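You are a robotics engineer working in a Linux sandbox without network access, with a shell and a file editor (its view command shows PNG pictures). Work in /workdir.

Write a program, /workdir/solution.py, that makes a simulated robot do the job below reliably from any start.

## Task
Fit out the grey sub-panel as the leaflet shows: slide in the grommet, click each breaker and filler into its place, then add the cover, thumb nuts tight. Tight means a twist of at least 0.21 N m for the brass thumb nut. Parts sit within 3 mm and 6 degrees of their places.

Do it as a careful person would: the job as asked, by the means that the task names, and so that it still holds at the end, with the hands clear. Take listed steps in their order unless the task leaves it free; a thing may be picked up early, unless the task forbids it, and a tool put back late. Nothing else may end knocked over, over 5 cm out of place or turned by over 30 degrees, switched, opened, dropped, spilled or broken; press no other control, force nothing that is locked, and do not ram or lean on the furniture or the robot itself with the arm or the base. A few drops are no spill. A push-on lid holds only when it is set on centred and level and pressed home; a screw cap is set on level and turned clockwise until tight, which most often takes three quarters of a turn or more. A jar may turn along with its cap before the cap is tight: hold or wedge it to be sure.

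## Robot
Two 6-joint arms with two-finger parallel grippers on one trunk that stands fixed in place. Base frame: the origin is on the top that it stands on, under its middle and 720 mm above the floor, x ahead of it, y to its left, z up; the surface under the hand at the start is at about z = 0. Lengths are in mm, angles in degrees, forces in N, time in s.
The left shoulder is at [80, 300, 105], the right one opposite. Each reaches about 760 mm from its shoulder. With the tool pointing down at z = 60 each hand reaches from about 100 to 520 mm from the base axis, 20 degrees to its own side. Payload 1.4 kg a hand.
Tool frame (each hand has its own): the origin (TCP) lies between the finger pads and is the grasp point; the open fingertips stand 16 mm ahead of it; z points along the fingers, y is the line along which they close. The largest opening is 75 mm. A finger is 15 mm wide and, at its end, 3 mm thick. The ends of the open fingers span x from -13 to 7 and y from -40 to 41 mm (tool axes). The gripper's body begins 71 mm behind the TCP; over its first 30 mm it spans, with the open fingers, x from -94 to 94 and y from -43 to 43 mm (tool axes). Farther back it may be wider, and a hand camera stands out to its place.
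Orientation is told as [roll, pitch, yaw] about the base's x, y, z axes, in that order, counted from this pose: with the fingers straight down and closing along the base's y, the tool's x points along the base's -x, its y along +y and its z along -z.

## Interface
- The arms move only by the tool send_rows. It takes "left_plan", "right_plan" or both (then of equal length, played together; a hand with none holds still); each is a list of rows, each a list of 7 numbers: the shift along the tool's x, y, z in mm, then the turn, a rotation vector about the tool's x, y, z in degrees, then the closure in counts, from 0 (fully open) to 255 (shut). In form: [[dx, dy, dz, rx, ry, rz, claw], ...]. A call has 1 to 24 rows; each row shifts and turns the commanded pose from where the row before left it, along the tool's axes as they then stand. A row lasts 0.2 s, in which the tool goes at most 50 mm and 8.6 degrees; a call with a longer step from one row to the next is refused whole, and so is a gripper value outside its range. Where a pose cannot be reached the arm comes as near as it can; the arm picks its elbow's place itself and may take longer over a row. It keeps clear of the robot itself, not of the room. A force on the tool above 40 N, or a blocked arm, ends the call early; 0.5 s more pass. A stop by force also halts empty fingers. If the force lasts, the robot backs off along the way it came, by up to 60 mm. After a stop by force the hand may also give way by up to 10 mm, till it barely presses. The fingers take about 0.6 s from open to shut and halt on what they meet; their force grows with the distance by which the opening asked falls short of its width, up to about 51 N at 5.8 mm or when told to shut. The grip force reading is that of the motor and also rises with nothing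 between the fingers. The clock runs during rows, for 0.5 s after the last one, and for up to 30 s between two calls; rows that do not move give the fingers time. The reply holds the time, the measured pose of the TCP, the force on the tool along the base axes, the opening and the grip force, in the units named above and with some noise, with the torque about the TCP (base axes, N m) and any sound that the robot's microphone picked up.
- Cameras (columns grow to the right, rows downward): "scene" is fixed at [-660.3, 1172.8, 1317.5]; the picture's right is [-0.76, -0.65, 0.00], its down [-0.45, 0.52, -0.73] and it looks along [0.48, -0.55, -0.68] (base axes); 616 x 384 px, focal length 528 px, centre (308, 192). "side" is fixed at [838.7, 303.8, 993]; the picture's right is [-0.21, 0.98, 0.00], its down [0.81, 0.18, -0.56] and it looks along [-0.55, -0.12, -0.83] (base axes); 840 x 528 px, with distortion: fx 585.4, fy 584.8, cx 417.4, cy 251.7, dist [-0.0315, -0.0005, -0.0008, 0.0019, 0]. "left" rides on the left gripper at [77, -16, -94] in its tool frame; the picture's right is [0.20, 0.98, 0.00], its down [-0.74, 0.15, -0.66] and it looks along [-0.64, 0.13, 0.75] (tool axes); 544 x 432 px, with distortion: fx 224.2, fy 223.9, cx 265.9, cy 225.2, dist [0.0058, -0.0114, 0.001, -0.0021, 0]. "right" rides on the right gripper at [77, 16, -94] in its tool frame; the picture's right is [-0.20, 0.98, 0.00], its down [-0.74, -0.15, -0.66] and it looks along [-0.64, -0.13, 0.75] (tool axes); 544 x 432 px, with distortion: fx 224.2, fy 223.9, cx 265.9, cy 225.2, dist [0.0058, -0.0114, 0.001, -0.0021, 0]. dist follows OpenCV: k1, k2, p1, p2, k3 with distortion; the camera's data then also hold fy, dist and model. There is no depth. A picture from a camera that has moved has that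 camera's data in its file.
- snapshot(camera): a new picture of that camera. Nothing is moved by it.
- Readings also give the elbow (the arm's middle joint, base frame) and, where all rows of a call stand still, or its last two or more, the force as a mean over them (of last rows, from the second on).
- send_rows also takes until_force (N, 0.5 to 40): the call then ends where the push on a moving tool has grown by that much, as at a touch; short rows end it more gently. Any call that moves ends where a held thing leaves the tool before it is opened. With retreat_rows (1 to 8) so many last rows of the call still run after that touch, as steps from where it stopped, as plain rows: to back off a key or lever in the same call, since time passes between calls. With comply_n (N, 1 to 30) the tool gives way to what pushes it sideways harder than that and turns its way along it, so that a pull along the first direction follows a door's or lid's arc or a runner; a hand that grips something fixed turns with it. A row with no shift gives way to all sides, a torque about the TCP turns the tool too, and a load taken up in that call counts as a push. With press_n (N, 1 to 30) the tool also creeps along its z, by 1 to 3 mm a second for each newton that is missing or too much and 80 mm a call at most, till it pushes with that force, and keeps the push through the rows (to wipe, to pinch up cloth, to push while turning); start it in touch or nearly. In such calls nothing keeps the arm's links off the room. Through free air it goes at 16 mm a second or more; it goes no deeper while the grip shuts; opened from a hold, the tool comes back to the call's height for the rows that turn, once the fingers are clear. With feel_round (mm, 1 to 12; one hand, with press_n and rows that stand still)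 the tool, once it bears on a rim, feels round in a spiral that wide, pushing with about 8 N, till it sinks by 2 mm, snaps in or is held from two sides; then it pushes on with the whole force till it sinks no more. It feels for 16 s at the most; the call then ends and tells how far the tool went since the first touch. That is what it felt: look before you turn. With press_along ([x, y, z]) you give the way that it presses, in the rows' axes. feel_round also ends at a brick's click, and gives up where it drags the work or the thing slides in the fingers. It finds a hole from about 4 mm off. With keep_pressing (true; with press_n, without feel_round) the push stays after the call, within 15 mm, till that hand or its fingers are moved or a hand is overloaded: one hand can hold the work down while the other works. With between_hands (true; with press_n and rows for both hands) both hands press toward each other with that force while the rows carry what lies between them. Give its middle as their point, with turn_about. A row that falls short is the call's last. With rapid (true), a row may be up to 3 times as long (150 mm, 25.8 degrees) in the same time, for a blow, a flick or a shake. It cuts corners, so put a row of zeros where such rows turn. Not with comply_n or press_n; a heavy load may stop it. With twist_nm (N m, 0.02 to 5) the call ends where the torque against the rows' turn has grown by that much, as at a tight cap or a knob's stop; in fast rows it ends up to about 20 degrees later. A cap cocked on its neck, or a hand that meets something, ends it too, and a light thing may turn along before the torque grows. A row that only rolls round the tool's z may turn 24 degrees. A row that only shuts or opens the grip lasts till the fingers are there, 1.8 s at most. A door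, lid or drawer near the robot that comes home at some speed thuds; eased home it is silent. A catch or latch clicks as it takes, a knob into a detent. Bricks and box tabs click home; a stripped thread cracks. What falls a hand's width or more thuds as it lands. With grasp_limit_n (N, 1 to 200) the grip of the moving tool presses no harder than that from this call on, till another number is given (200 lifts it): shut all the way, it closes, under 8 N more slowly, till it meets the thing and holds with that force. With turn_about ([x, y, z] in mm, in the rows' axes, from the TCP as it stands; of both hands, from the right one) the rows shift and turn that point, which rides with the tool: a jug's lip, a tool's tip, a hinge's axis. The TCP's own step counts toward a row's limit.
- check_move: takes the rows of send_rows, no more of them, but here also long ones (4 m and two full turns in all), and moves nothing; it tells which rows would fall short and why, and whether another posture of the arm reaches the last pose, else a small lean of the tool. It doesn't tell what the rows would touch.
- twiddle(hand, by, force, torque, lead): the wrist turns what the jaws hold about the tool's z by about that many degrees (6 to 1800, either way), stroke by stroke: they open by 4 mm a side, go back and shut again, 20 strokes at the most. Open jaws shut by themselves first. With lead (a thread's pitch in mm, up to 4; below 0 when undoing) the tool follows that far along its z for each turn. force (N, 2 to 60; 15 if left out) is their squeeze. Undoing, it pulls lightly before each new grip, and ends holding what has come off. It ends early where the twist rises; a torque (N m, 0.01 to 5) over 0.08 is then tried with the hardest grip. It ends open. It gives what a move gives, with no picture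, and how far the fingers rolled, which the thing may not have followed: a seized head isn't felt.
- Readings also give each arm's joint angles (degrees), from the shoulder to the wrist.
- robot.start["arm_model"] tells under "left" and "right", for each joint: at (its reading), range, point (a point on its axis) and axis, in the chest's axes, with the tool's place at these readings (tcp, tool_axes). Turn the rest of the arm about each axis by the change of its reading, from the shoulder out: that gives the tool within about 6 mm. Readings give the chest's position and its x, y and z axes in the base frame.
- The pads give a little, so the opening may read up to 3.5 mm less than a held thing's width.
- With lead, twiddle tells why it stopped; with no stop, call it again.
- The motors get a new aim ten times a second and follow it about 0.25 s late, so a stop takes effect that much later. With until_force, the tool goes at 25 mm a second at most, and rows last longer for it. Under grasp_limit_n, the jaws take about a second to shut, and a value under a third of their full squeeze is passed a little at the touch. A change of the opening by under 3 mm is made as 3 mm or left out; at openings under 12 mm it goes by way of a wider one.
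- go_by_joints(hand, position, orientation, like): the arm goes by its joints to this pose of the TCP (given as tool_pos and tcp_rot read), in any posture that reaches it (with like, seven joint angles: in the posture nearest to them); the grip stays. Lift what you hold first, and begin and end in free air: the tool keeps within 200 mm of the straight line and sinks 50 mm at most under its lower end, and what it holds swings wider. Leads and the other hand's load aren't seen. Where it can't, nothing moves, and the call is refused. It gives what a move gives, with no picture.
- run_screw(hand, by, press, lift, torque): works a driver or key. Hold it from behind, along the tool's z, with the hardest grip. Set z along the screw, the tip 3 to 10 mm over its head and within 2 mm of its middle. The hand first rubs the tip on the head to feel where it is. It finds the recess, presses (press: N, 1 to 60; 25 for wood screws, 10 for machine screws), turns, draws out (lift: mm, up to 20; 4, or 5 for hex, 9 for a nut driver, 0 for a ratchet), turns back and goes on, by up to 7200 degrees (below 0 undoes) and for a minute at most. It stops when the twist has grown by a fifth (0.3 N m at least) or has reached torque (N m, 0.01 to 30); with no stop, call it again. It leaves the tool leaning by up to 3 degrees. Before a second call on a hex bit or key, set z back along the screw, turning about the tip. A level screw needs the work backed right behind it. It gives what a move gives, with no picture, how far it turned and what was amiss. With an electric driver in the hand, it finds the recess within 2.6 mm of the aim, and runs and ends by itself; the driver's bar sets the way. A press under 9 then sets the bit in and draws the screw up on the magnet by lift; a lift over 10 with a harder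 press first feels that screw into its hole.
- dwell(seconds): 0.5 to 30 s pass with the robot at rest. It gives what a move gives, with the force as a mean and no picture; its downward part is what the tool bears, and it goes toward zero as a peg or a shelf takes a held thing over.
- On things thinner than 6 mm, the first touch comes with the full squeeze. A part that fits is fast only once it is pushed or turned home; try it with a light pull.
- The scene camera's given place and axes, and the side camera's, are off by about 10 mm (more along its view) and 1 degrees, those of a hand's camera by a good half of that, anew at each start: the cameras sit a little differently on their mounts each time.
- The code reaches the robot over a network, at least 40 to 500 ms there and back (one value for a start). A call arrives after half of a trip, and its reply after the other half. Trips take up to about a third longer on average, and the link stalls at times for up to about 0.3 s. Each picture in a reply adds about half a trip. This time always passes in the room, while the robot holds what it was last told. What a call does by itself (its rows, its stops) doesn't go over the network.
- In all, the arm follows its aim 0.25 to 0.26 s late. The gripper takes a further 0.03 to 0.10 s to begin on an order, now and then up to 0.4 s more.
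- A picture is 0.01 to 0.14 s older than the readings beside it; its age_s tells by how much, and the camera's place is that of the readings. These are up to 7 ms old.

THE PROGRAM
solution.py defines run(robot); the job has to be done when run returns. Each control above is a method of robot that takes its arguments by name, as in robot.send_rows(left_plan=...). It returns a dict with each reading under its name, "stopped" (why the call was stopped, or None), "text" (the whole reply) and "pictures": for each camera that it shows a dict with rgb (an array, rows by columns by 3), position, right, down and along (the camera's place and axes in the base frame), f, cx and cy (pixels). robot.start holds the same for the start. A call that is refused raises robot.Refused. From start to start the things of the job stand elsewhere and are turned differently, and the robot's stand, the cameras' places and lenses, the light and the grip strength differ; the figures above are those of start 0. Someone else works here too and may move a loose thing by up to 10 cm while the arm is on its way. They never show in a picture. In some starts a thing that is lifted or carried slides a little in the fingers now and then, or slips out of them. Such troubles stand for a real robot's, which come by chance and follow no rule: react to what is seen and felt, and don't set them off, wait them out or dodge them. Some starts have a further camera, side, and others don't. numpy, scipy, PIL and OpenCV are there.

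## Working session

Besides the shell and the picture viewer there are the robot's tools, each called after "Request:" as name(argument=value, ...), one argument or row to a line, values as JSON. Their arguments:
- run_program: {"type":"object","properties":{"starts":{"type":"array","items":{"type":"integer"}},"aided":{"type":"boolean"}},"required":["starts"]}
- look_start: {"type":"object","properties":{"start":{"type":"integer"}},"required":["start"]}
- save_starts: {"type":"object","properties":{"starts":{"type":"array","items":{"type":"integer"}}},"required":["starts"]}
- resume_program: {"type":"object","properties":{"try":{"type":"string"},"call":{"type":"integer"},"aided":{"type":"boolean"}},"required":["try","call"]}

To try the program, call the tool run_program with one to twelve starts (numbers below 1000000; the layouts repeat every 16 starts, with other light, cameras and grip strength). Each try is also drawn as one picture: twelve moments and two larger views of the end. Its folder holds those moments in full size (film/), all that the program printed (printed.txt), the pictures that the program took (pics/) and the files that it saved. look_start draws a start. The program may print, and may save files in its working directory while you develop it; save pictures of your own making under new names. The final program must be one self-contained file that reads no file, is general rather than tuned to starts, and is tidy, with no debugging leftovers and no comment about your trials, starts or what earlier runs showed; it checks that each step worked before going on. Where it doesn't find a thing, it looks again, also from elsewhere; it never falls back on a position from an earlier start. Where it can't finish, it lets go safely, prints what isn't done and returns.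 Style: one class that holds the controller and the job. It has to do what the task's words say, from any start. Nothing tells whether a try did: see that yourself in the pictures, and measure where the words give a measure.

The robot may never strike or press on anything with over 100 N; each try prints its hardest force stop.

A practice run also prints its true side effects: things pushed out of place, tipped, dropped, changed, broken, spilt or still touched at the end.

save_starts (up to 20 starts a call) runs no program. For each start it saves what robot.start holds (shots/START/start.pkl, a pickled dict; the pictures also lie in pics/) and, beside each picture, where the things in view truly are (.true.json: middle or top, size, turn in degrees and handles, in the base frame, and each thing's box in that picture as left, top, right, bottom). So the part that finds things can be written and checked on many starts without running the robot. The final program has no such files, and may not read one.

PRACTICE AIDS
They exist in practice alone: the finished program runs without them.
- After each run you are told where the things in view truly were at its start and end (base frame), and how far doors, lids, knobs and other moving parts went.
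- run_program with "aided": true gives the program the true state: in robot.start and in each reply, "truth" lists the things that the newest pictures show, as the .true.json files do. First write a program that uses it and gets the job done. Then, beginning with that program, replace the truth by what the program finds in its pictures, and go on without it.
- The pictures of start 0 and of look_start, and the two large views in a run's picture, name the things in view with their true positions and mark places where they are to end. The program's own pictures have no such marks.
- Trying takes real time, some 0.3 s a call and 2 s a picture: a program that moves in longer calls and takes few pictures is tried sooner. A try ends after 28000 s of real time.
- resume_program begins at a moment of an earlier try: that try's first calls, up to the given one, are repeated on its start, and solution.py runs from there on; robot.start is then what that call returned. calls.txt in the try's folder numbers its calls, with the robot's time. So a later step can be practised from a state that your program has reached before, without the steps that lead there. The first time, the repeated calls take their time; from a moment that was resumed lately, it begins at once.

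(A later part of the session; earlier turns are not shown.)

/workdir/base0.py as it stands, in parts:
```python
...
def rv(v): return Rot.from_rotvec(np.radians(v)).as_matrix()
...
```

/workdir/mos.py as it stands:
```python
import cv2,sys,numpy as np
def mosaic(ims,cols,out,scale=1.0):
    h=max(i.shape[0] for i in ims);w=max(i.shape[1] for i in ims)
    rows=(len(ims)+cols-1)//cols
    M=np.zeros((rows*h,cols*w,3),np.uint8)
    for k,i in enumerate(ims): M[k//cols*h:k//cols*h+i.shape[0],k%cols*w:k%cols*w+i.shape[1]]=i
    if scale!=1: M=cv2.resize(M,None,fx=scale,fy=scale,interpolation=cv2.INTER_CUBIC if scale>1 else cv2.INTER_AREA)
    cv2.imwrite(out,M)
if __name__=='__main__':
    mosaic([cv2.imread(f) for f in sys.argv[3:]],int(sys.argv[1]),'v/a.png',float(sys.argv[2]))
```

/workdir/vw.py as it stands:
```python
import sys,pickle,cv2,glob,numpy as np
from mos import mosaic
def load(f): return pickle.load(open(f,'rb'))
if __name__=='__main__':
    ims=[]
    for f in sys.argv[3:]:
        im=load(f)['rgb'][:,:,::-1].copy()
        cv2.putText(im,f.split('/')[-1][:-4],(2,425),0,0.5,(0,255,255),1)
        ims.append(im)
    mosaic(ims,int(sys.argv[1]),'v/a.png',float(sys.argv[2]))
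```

View /workdir/v/b.png

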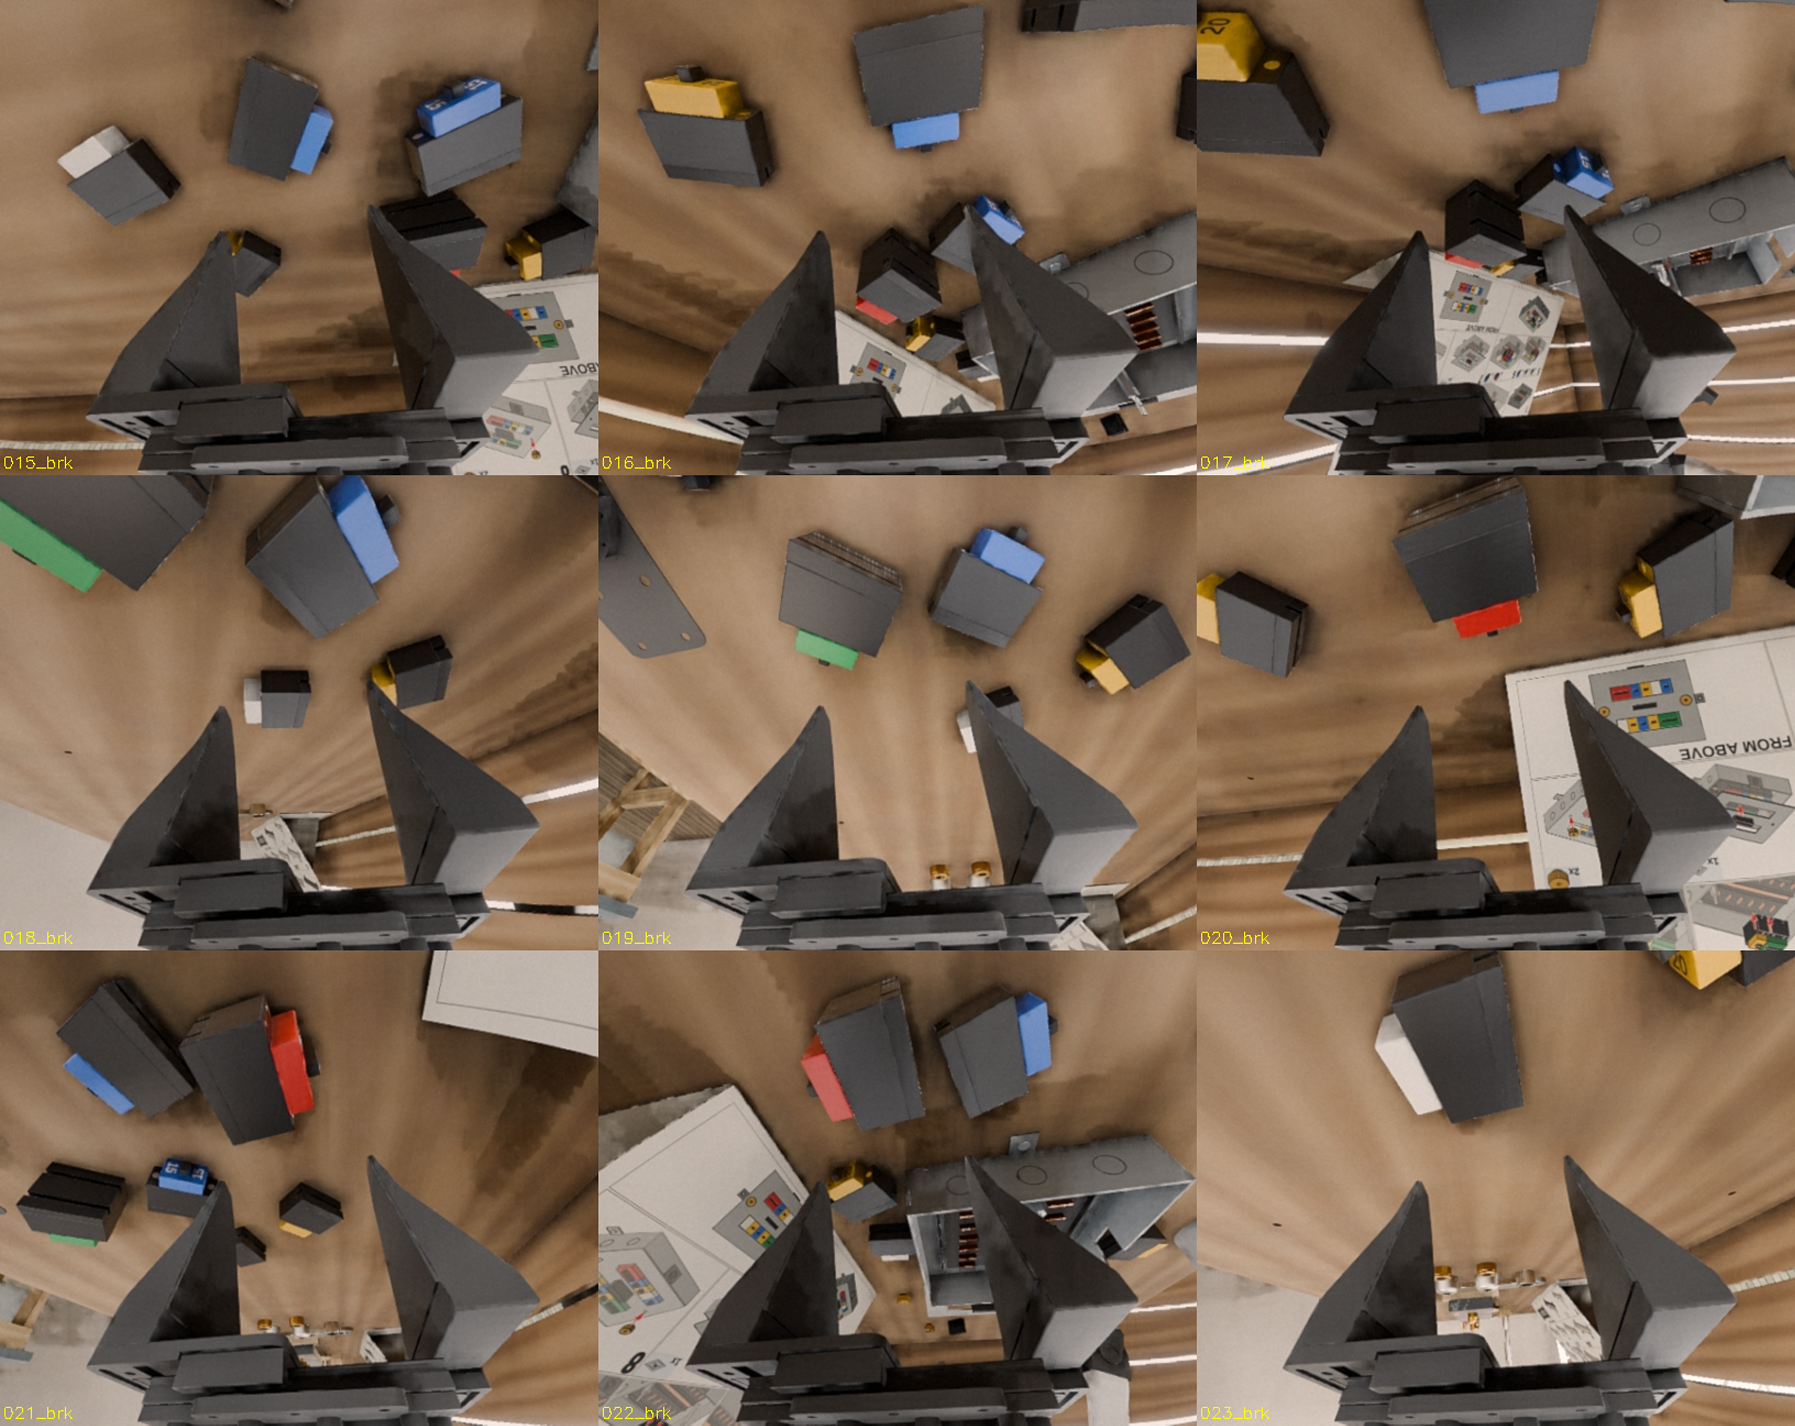

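View /workdir/v/a.png

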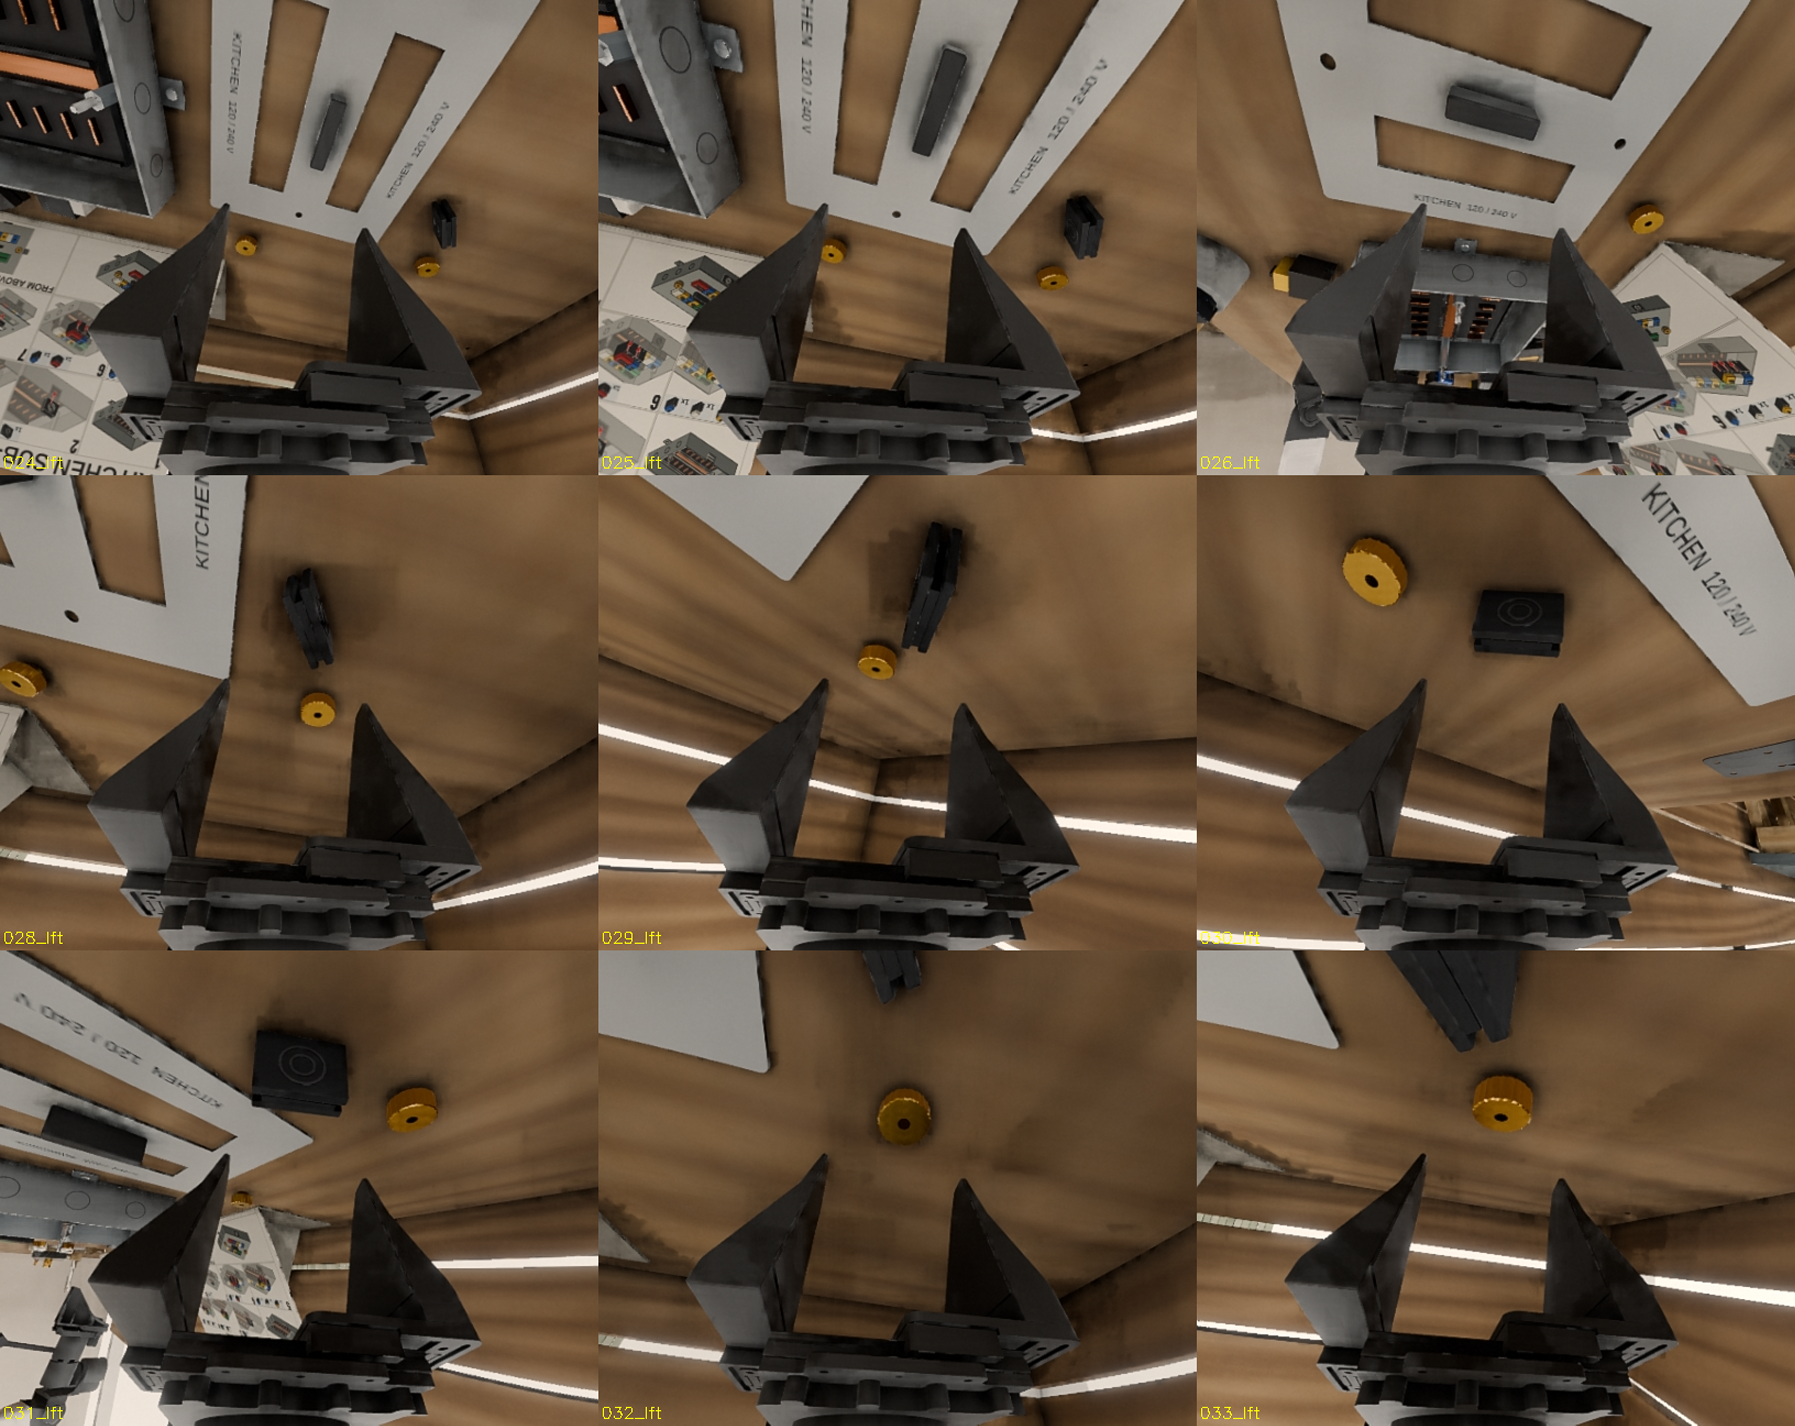

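```bash
cd /workdir; python3 vw.py 4 0.9 runs/004_start4/04[0-3]*.pkl runs/004_start4/048*.pkl runs/004_start4/05[023]*.pkl
```

```text
(no output)
```

View /workdir/v/a.png

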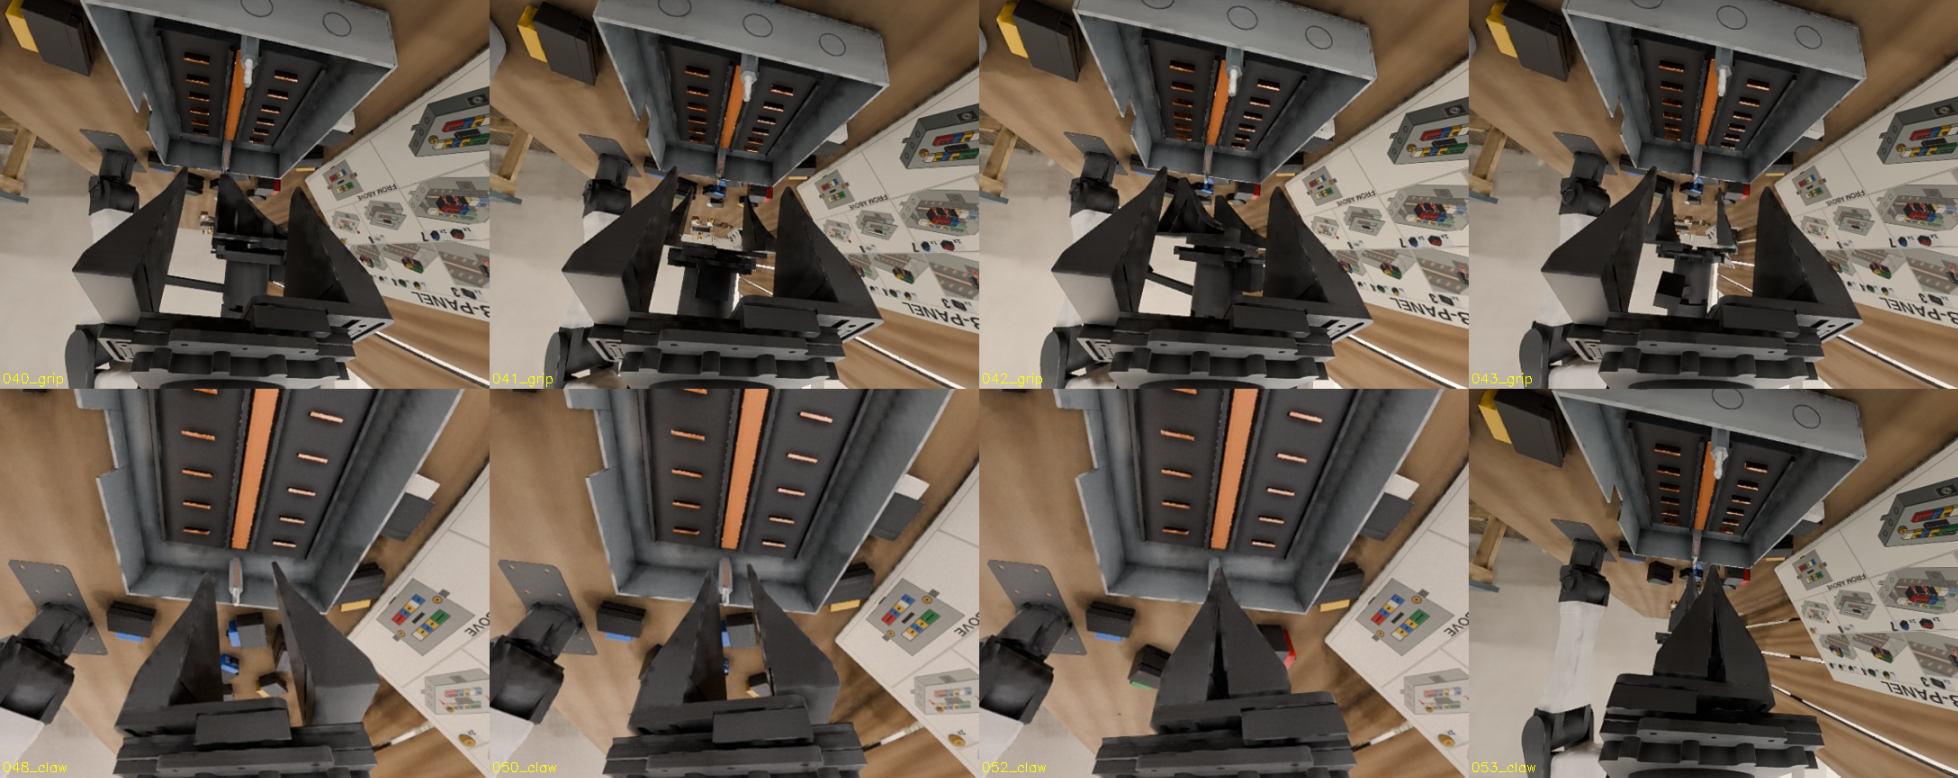

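```bash
cd /workdir; cat > zm.py <<'E'
import sys,cv2,numpy as np
from vw import load
from mos import mosaic
def crop(f,x0,y0,x1,y1,s,gamma=1.0):
    im=load(f)['rgb'][:,:,::-1] if f.endswith('pkl') else cv2.imread(f)
    im=(255*(im/255.)**gamma).astype(np.uint8)
    c=cv2.resize(im[y0:y1,x0:x1],None,fx=s,fy=s,interpolation=cv2.INTER_CUBIC)
    for x in range((x0+19)//20*20,x1,20): cv2.putText(c,str(x),(int((x-x0+.5)*s)-10,10),0,0.35,(0,255,255),1);cv2.line(c,(int((x-x0+.5)*s),12),(int((x-x0+.5)*s),18),(0,255,255))
    for y in range((y0+19)//20*20,y1,20): cv2.putText(c,str(y),(0,int((y-y0+.5)*s)+4),0,0.35,(0,255,255),1);cv2.line(c,(24,int((y-y0+.5)*s)),(30,int((y-y0+.5)*s)),(0,255,255))
    return c
E
python3 -c "
from zm import *
R='runs/004_start4/'
mosaic([crop(R+'003_panel.pkl',70,0,420,300,2.7,0.7),crop(R+'000_panel.pkl',90,0,470,280,2.5,0.7)],2,'v/a.png')"
```

```text
(no output)
```

View /workdir/v/a.png

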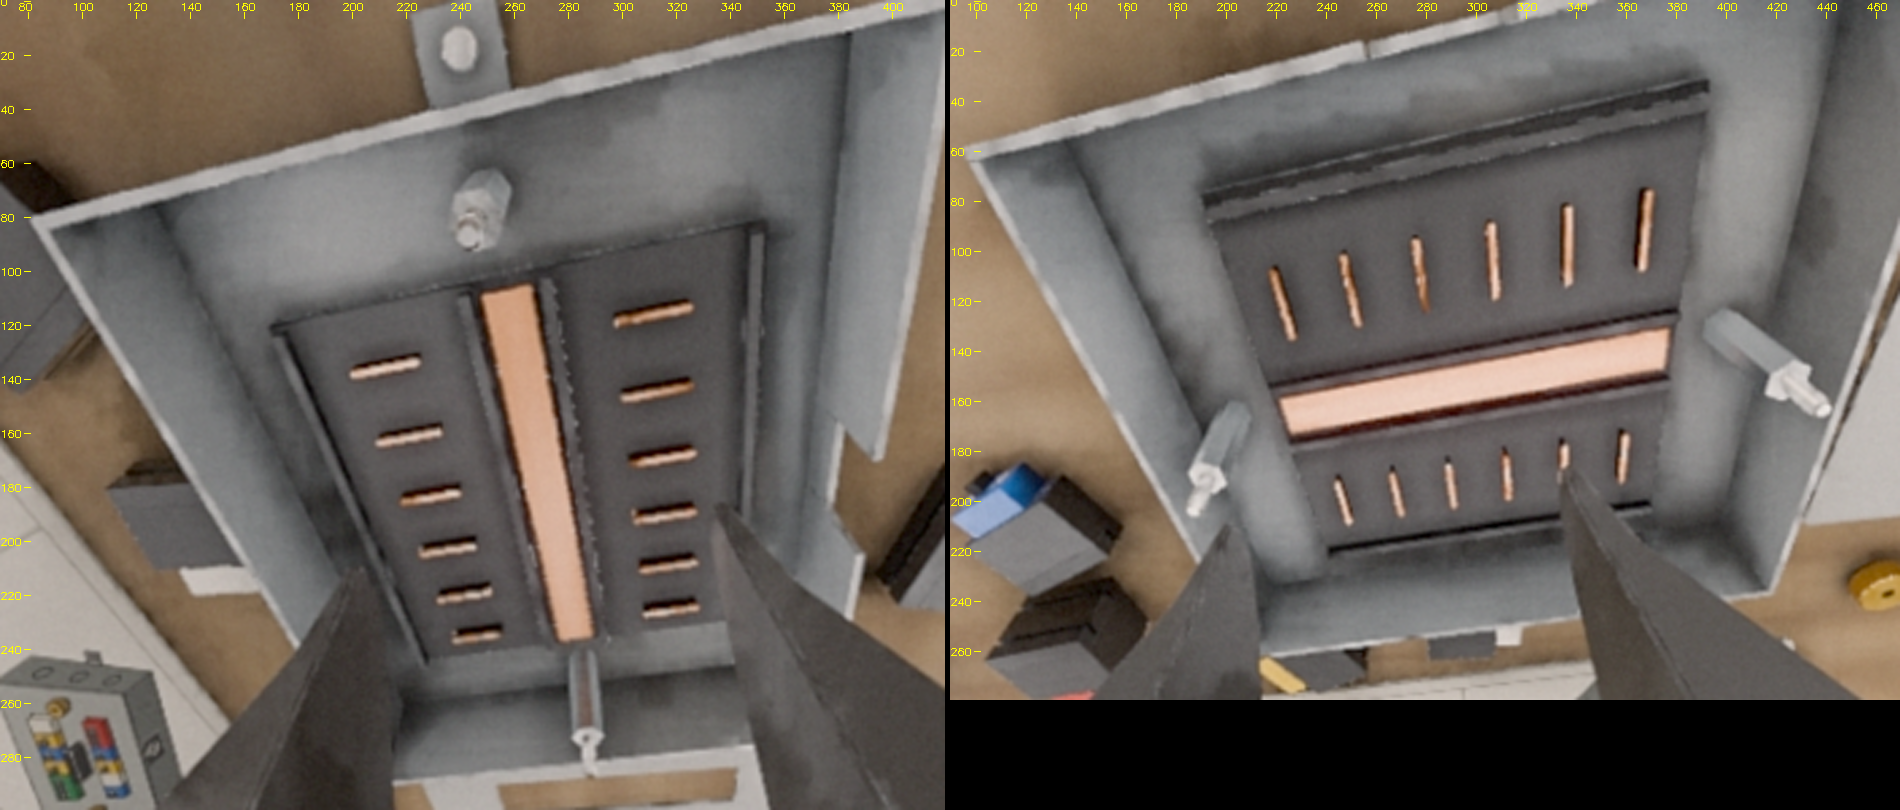

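```bash
cd /workdir; cat > g1.py <<'E'
import numpy as np,cv2
from vw import load
from base0 import *
from scipy.optimize import least_squares
def camof(d): return np.array(d['position'],float),np.array([d['right'],d['down'],d['along']],float).T
def proj(d,c,R,P):
    X=(P-c)@R
    K=np.array([[d['f'],0,d['cx']],[0,d['fy'],d['cy']],[0,0,1]])
    return cv2.projectPoints(X.reshape(-1,1,3),np.zeros(3),np.zeros(3),K,np.array(d['dist'],float))[0].reshape(-1,2)
if __name__=='__main__':
    A=load('runs/004_start4/003_panel.pkl');B=load('runs/004_start4/000_panel.pkl')
    names='ax ay H bw bl zb sx pitch zs sy zt n'.split();x0=[106,123,55,8,77,14,44,25.6,18,105,75,18]
    def pts(g):
        ax,ay,H,bw,bl,zb,sx,p,zs,sy,zt,n=g
        bus=lambda a,b:(a*bw,b*bl,zb)
        st=lambda a:[(a*sx,(i-2.5)*p,zs) for i in range(6)]
        a=[(ax,-ay,H),bus(1,-1),bus(-1,-1),bus(1,1),bus(-1,1),*st(1),*st(-1),(0,-sy,zt),(0,sy,zt),(-ax,-n,H),(-ax,n,H)]
        b=[(-ax,-ay,H),(ax,ay,H),bus(-1,-1),bus(1,-1),bus(-1,1),bus(1,1),*st(-1),*st(1),(0,-sy,zt),(0,sy,zt),(-ax,-n,H),(-ax,n,H)]
        return np.array(a),np.array(b)
    ua=np.array([(81,79.5),(247,108),(266,105),(276,237),(288.5,235.5),(212,136),(221,161.5),(229,183.5),(235.5,203.5),(241.5,220.5),(246,235),(311.5,116),(313,145),(315,169),(316,190.5),(317,209),(318,225.5),(243,86.5),(288,285),(396,170),(390,205)])
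    ub=np.array([(95,62),(419,236.5),(221,158),(226,174.5),(377,131),(375.5,148),(223,121),(250,115.5),(277,110),(306.5,104),(336,98),(367,91),(247.5,200),(268.5,196),(290,193),(312,190),(335,186),(358.5,182.5),(187,203.5),(439,163.5),(255,36),(309,23)])
    def res(x):
        g=x[:12];o=np.r_[x[12:14],0];Rp=rv([0,0,x[14]]);out=[]
        for k,(d,u,P) in enumerate(zip([A,B],[ua,ub],pts(g))):
            c,R=camof(d);e=x[15+6*k:21+6*k]
            out+=list((proj(d,c+e[:3],rv(e[3:])@R,P@Rp.T+o)-u).ravel())+list(e[:3]/8)+list(e[3:]/3)
        return np.array(out+[(g[1]-125)*3])
    r=least_squares(res,np.r_[x0,290,-85,0,np.zeros(12)])
    print(dict(zip(names,r.x.round(1))),r.x[12:],r.fun.std())
E
python3 g1.py
```

```text
{'ax': np.float64(102.8), 'ay': np.float64(125.0), 'H': np.float64(64.1), 'bw': np.float64(8.6), 'bl': np.float64(78.1), 'zb': np.float64(23.0), 'sx': np.float64(45.2), 'pitch': np.float64(25.3), 'zs': np.float64(26.6), 'sy': np.float64(103.8), 'zt': np.float64(81.4), 'n': np.float64(16.5)} [297.7 -65.5  -1.    3.1  -2.2  -0.3   0.2  -0.5  -0.3  -3.1   2.2   0.3  -1.8  -1.9  -0.1] 1.6385346736398045
```

```bash
cd /workdir; python3 mos.py 6 0.58 $(for i in 0 1 2 3 5 6 7 8 9 10 11 12 13 14 15; do echo shots/$i/pics/000_right.png; done) $(for i in 1 2 3 5 6 8 10 12 14; do echo shots/$i/pics/000_left.png; done)
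```

```text
(no output)
```

View /workdir/v/a.png

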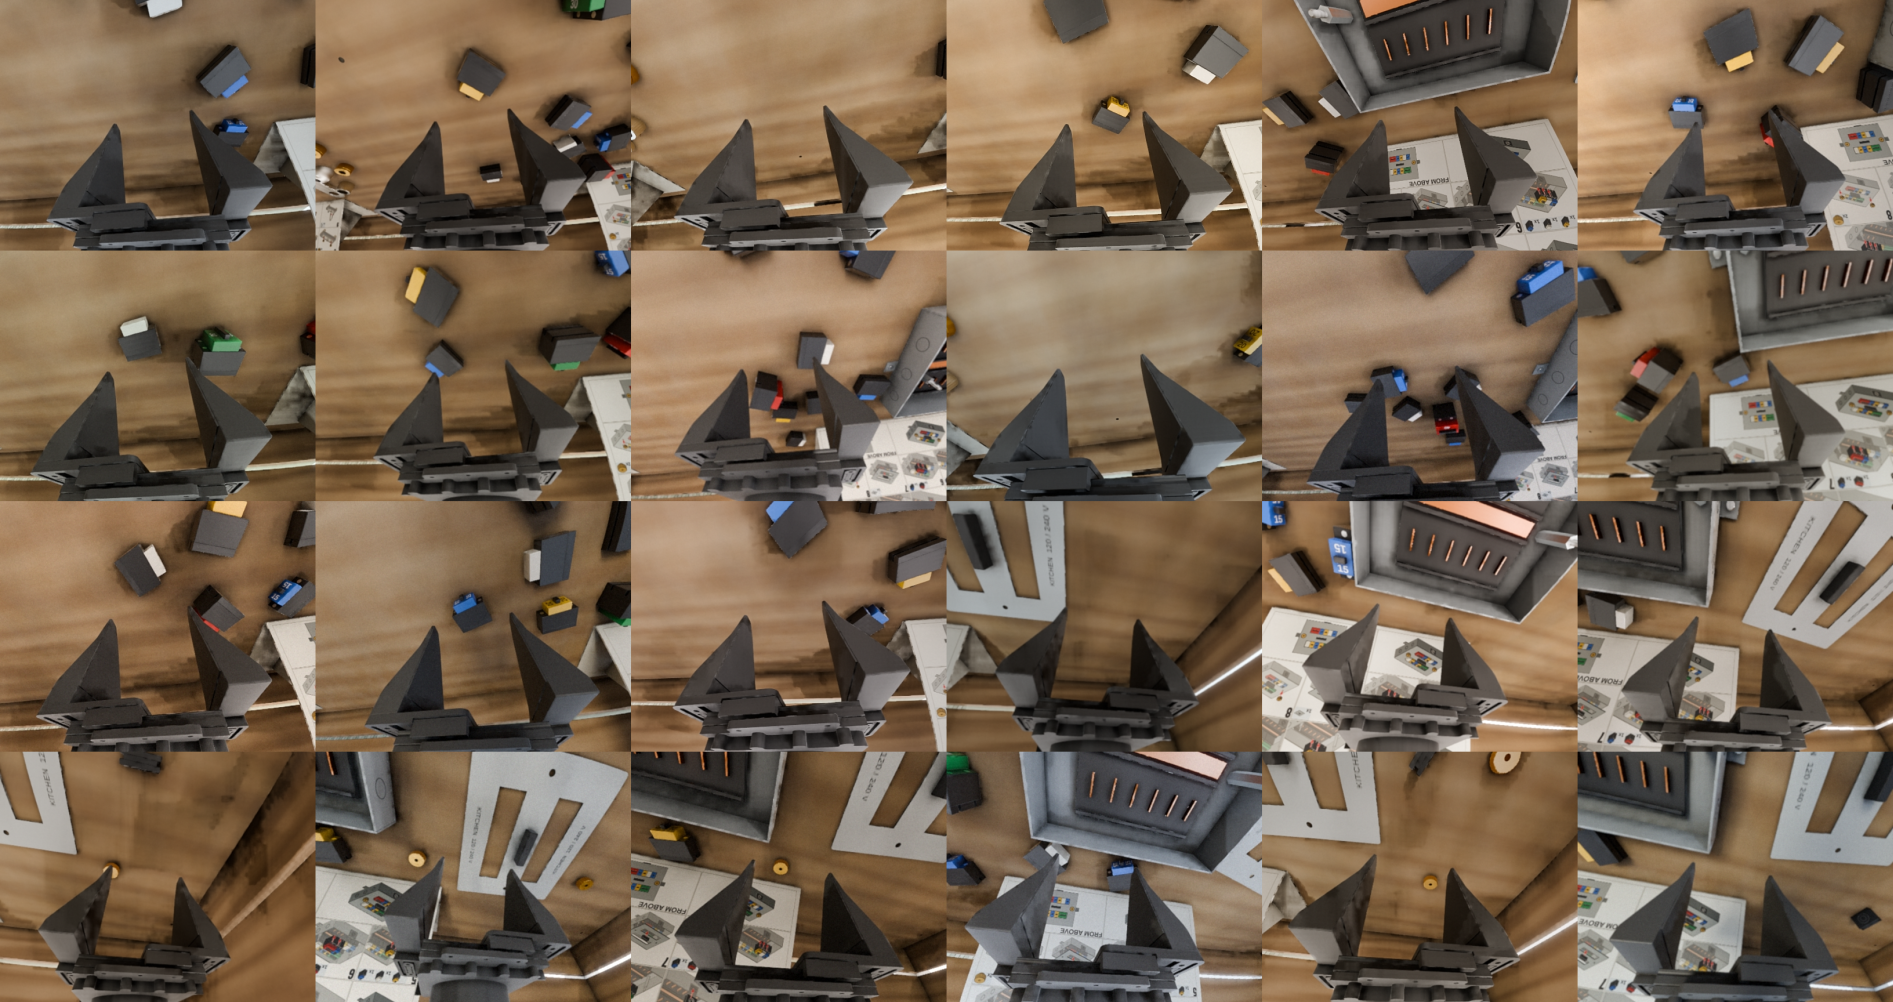

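```bash
cd /workdir; python3 -c "
from zm import *
R='runs/004_start4/'
mosaic([crop(R+'023_brk.pkl',60,170,510,432,2.2,0.6),crop(R+'032_lft.pkl',60,170,510,432,2.2,0.6),crop('shots/2/pics/000_right.png',60,170,510,432,2.2,0.6),crop('shots/1/pics/000_left.png',60,170,510,432,2.2,0.6)],2,'v/a.png')"
```

```text
(no output)
```

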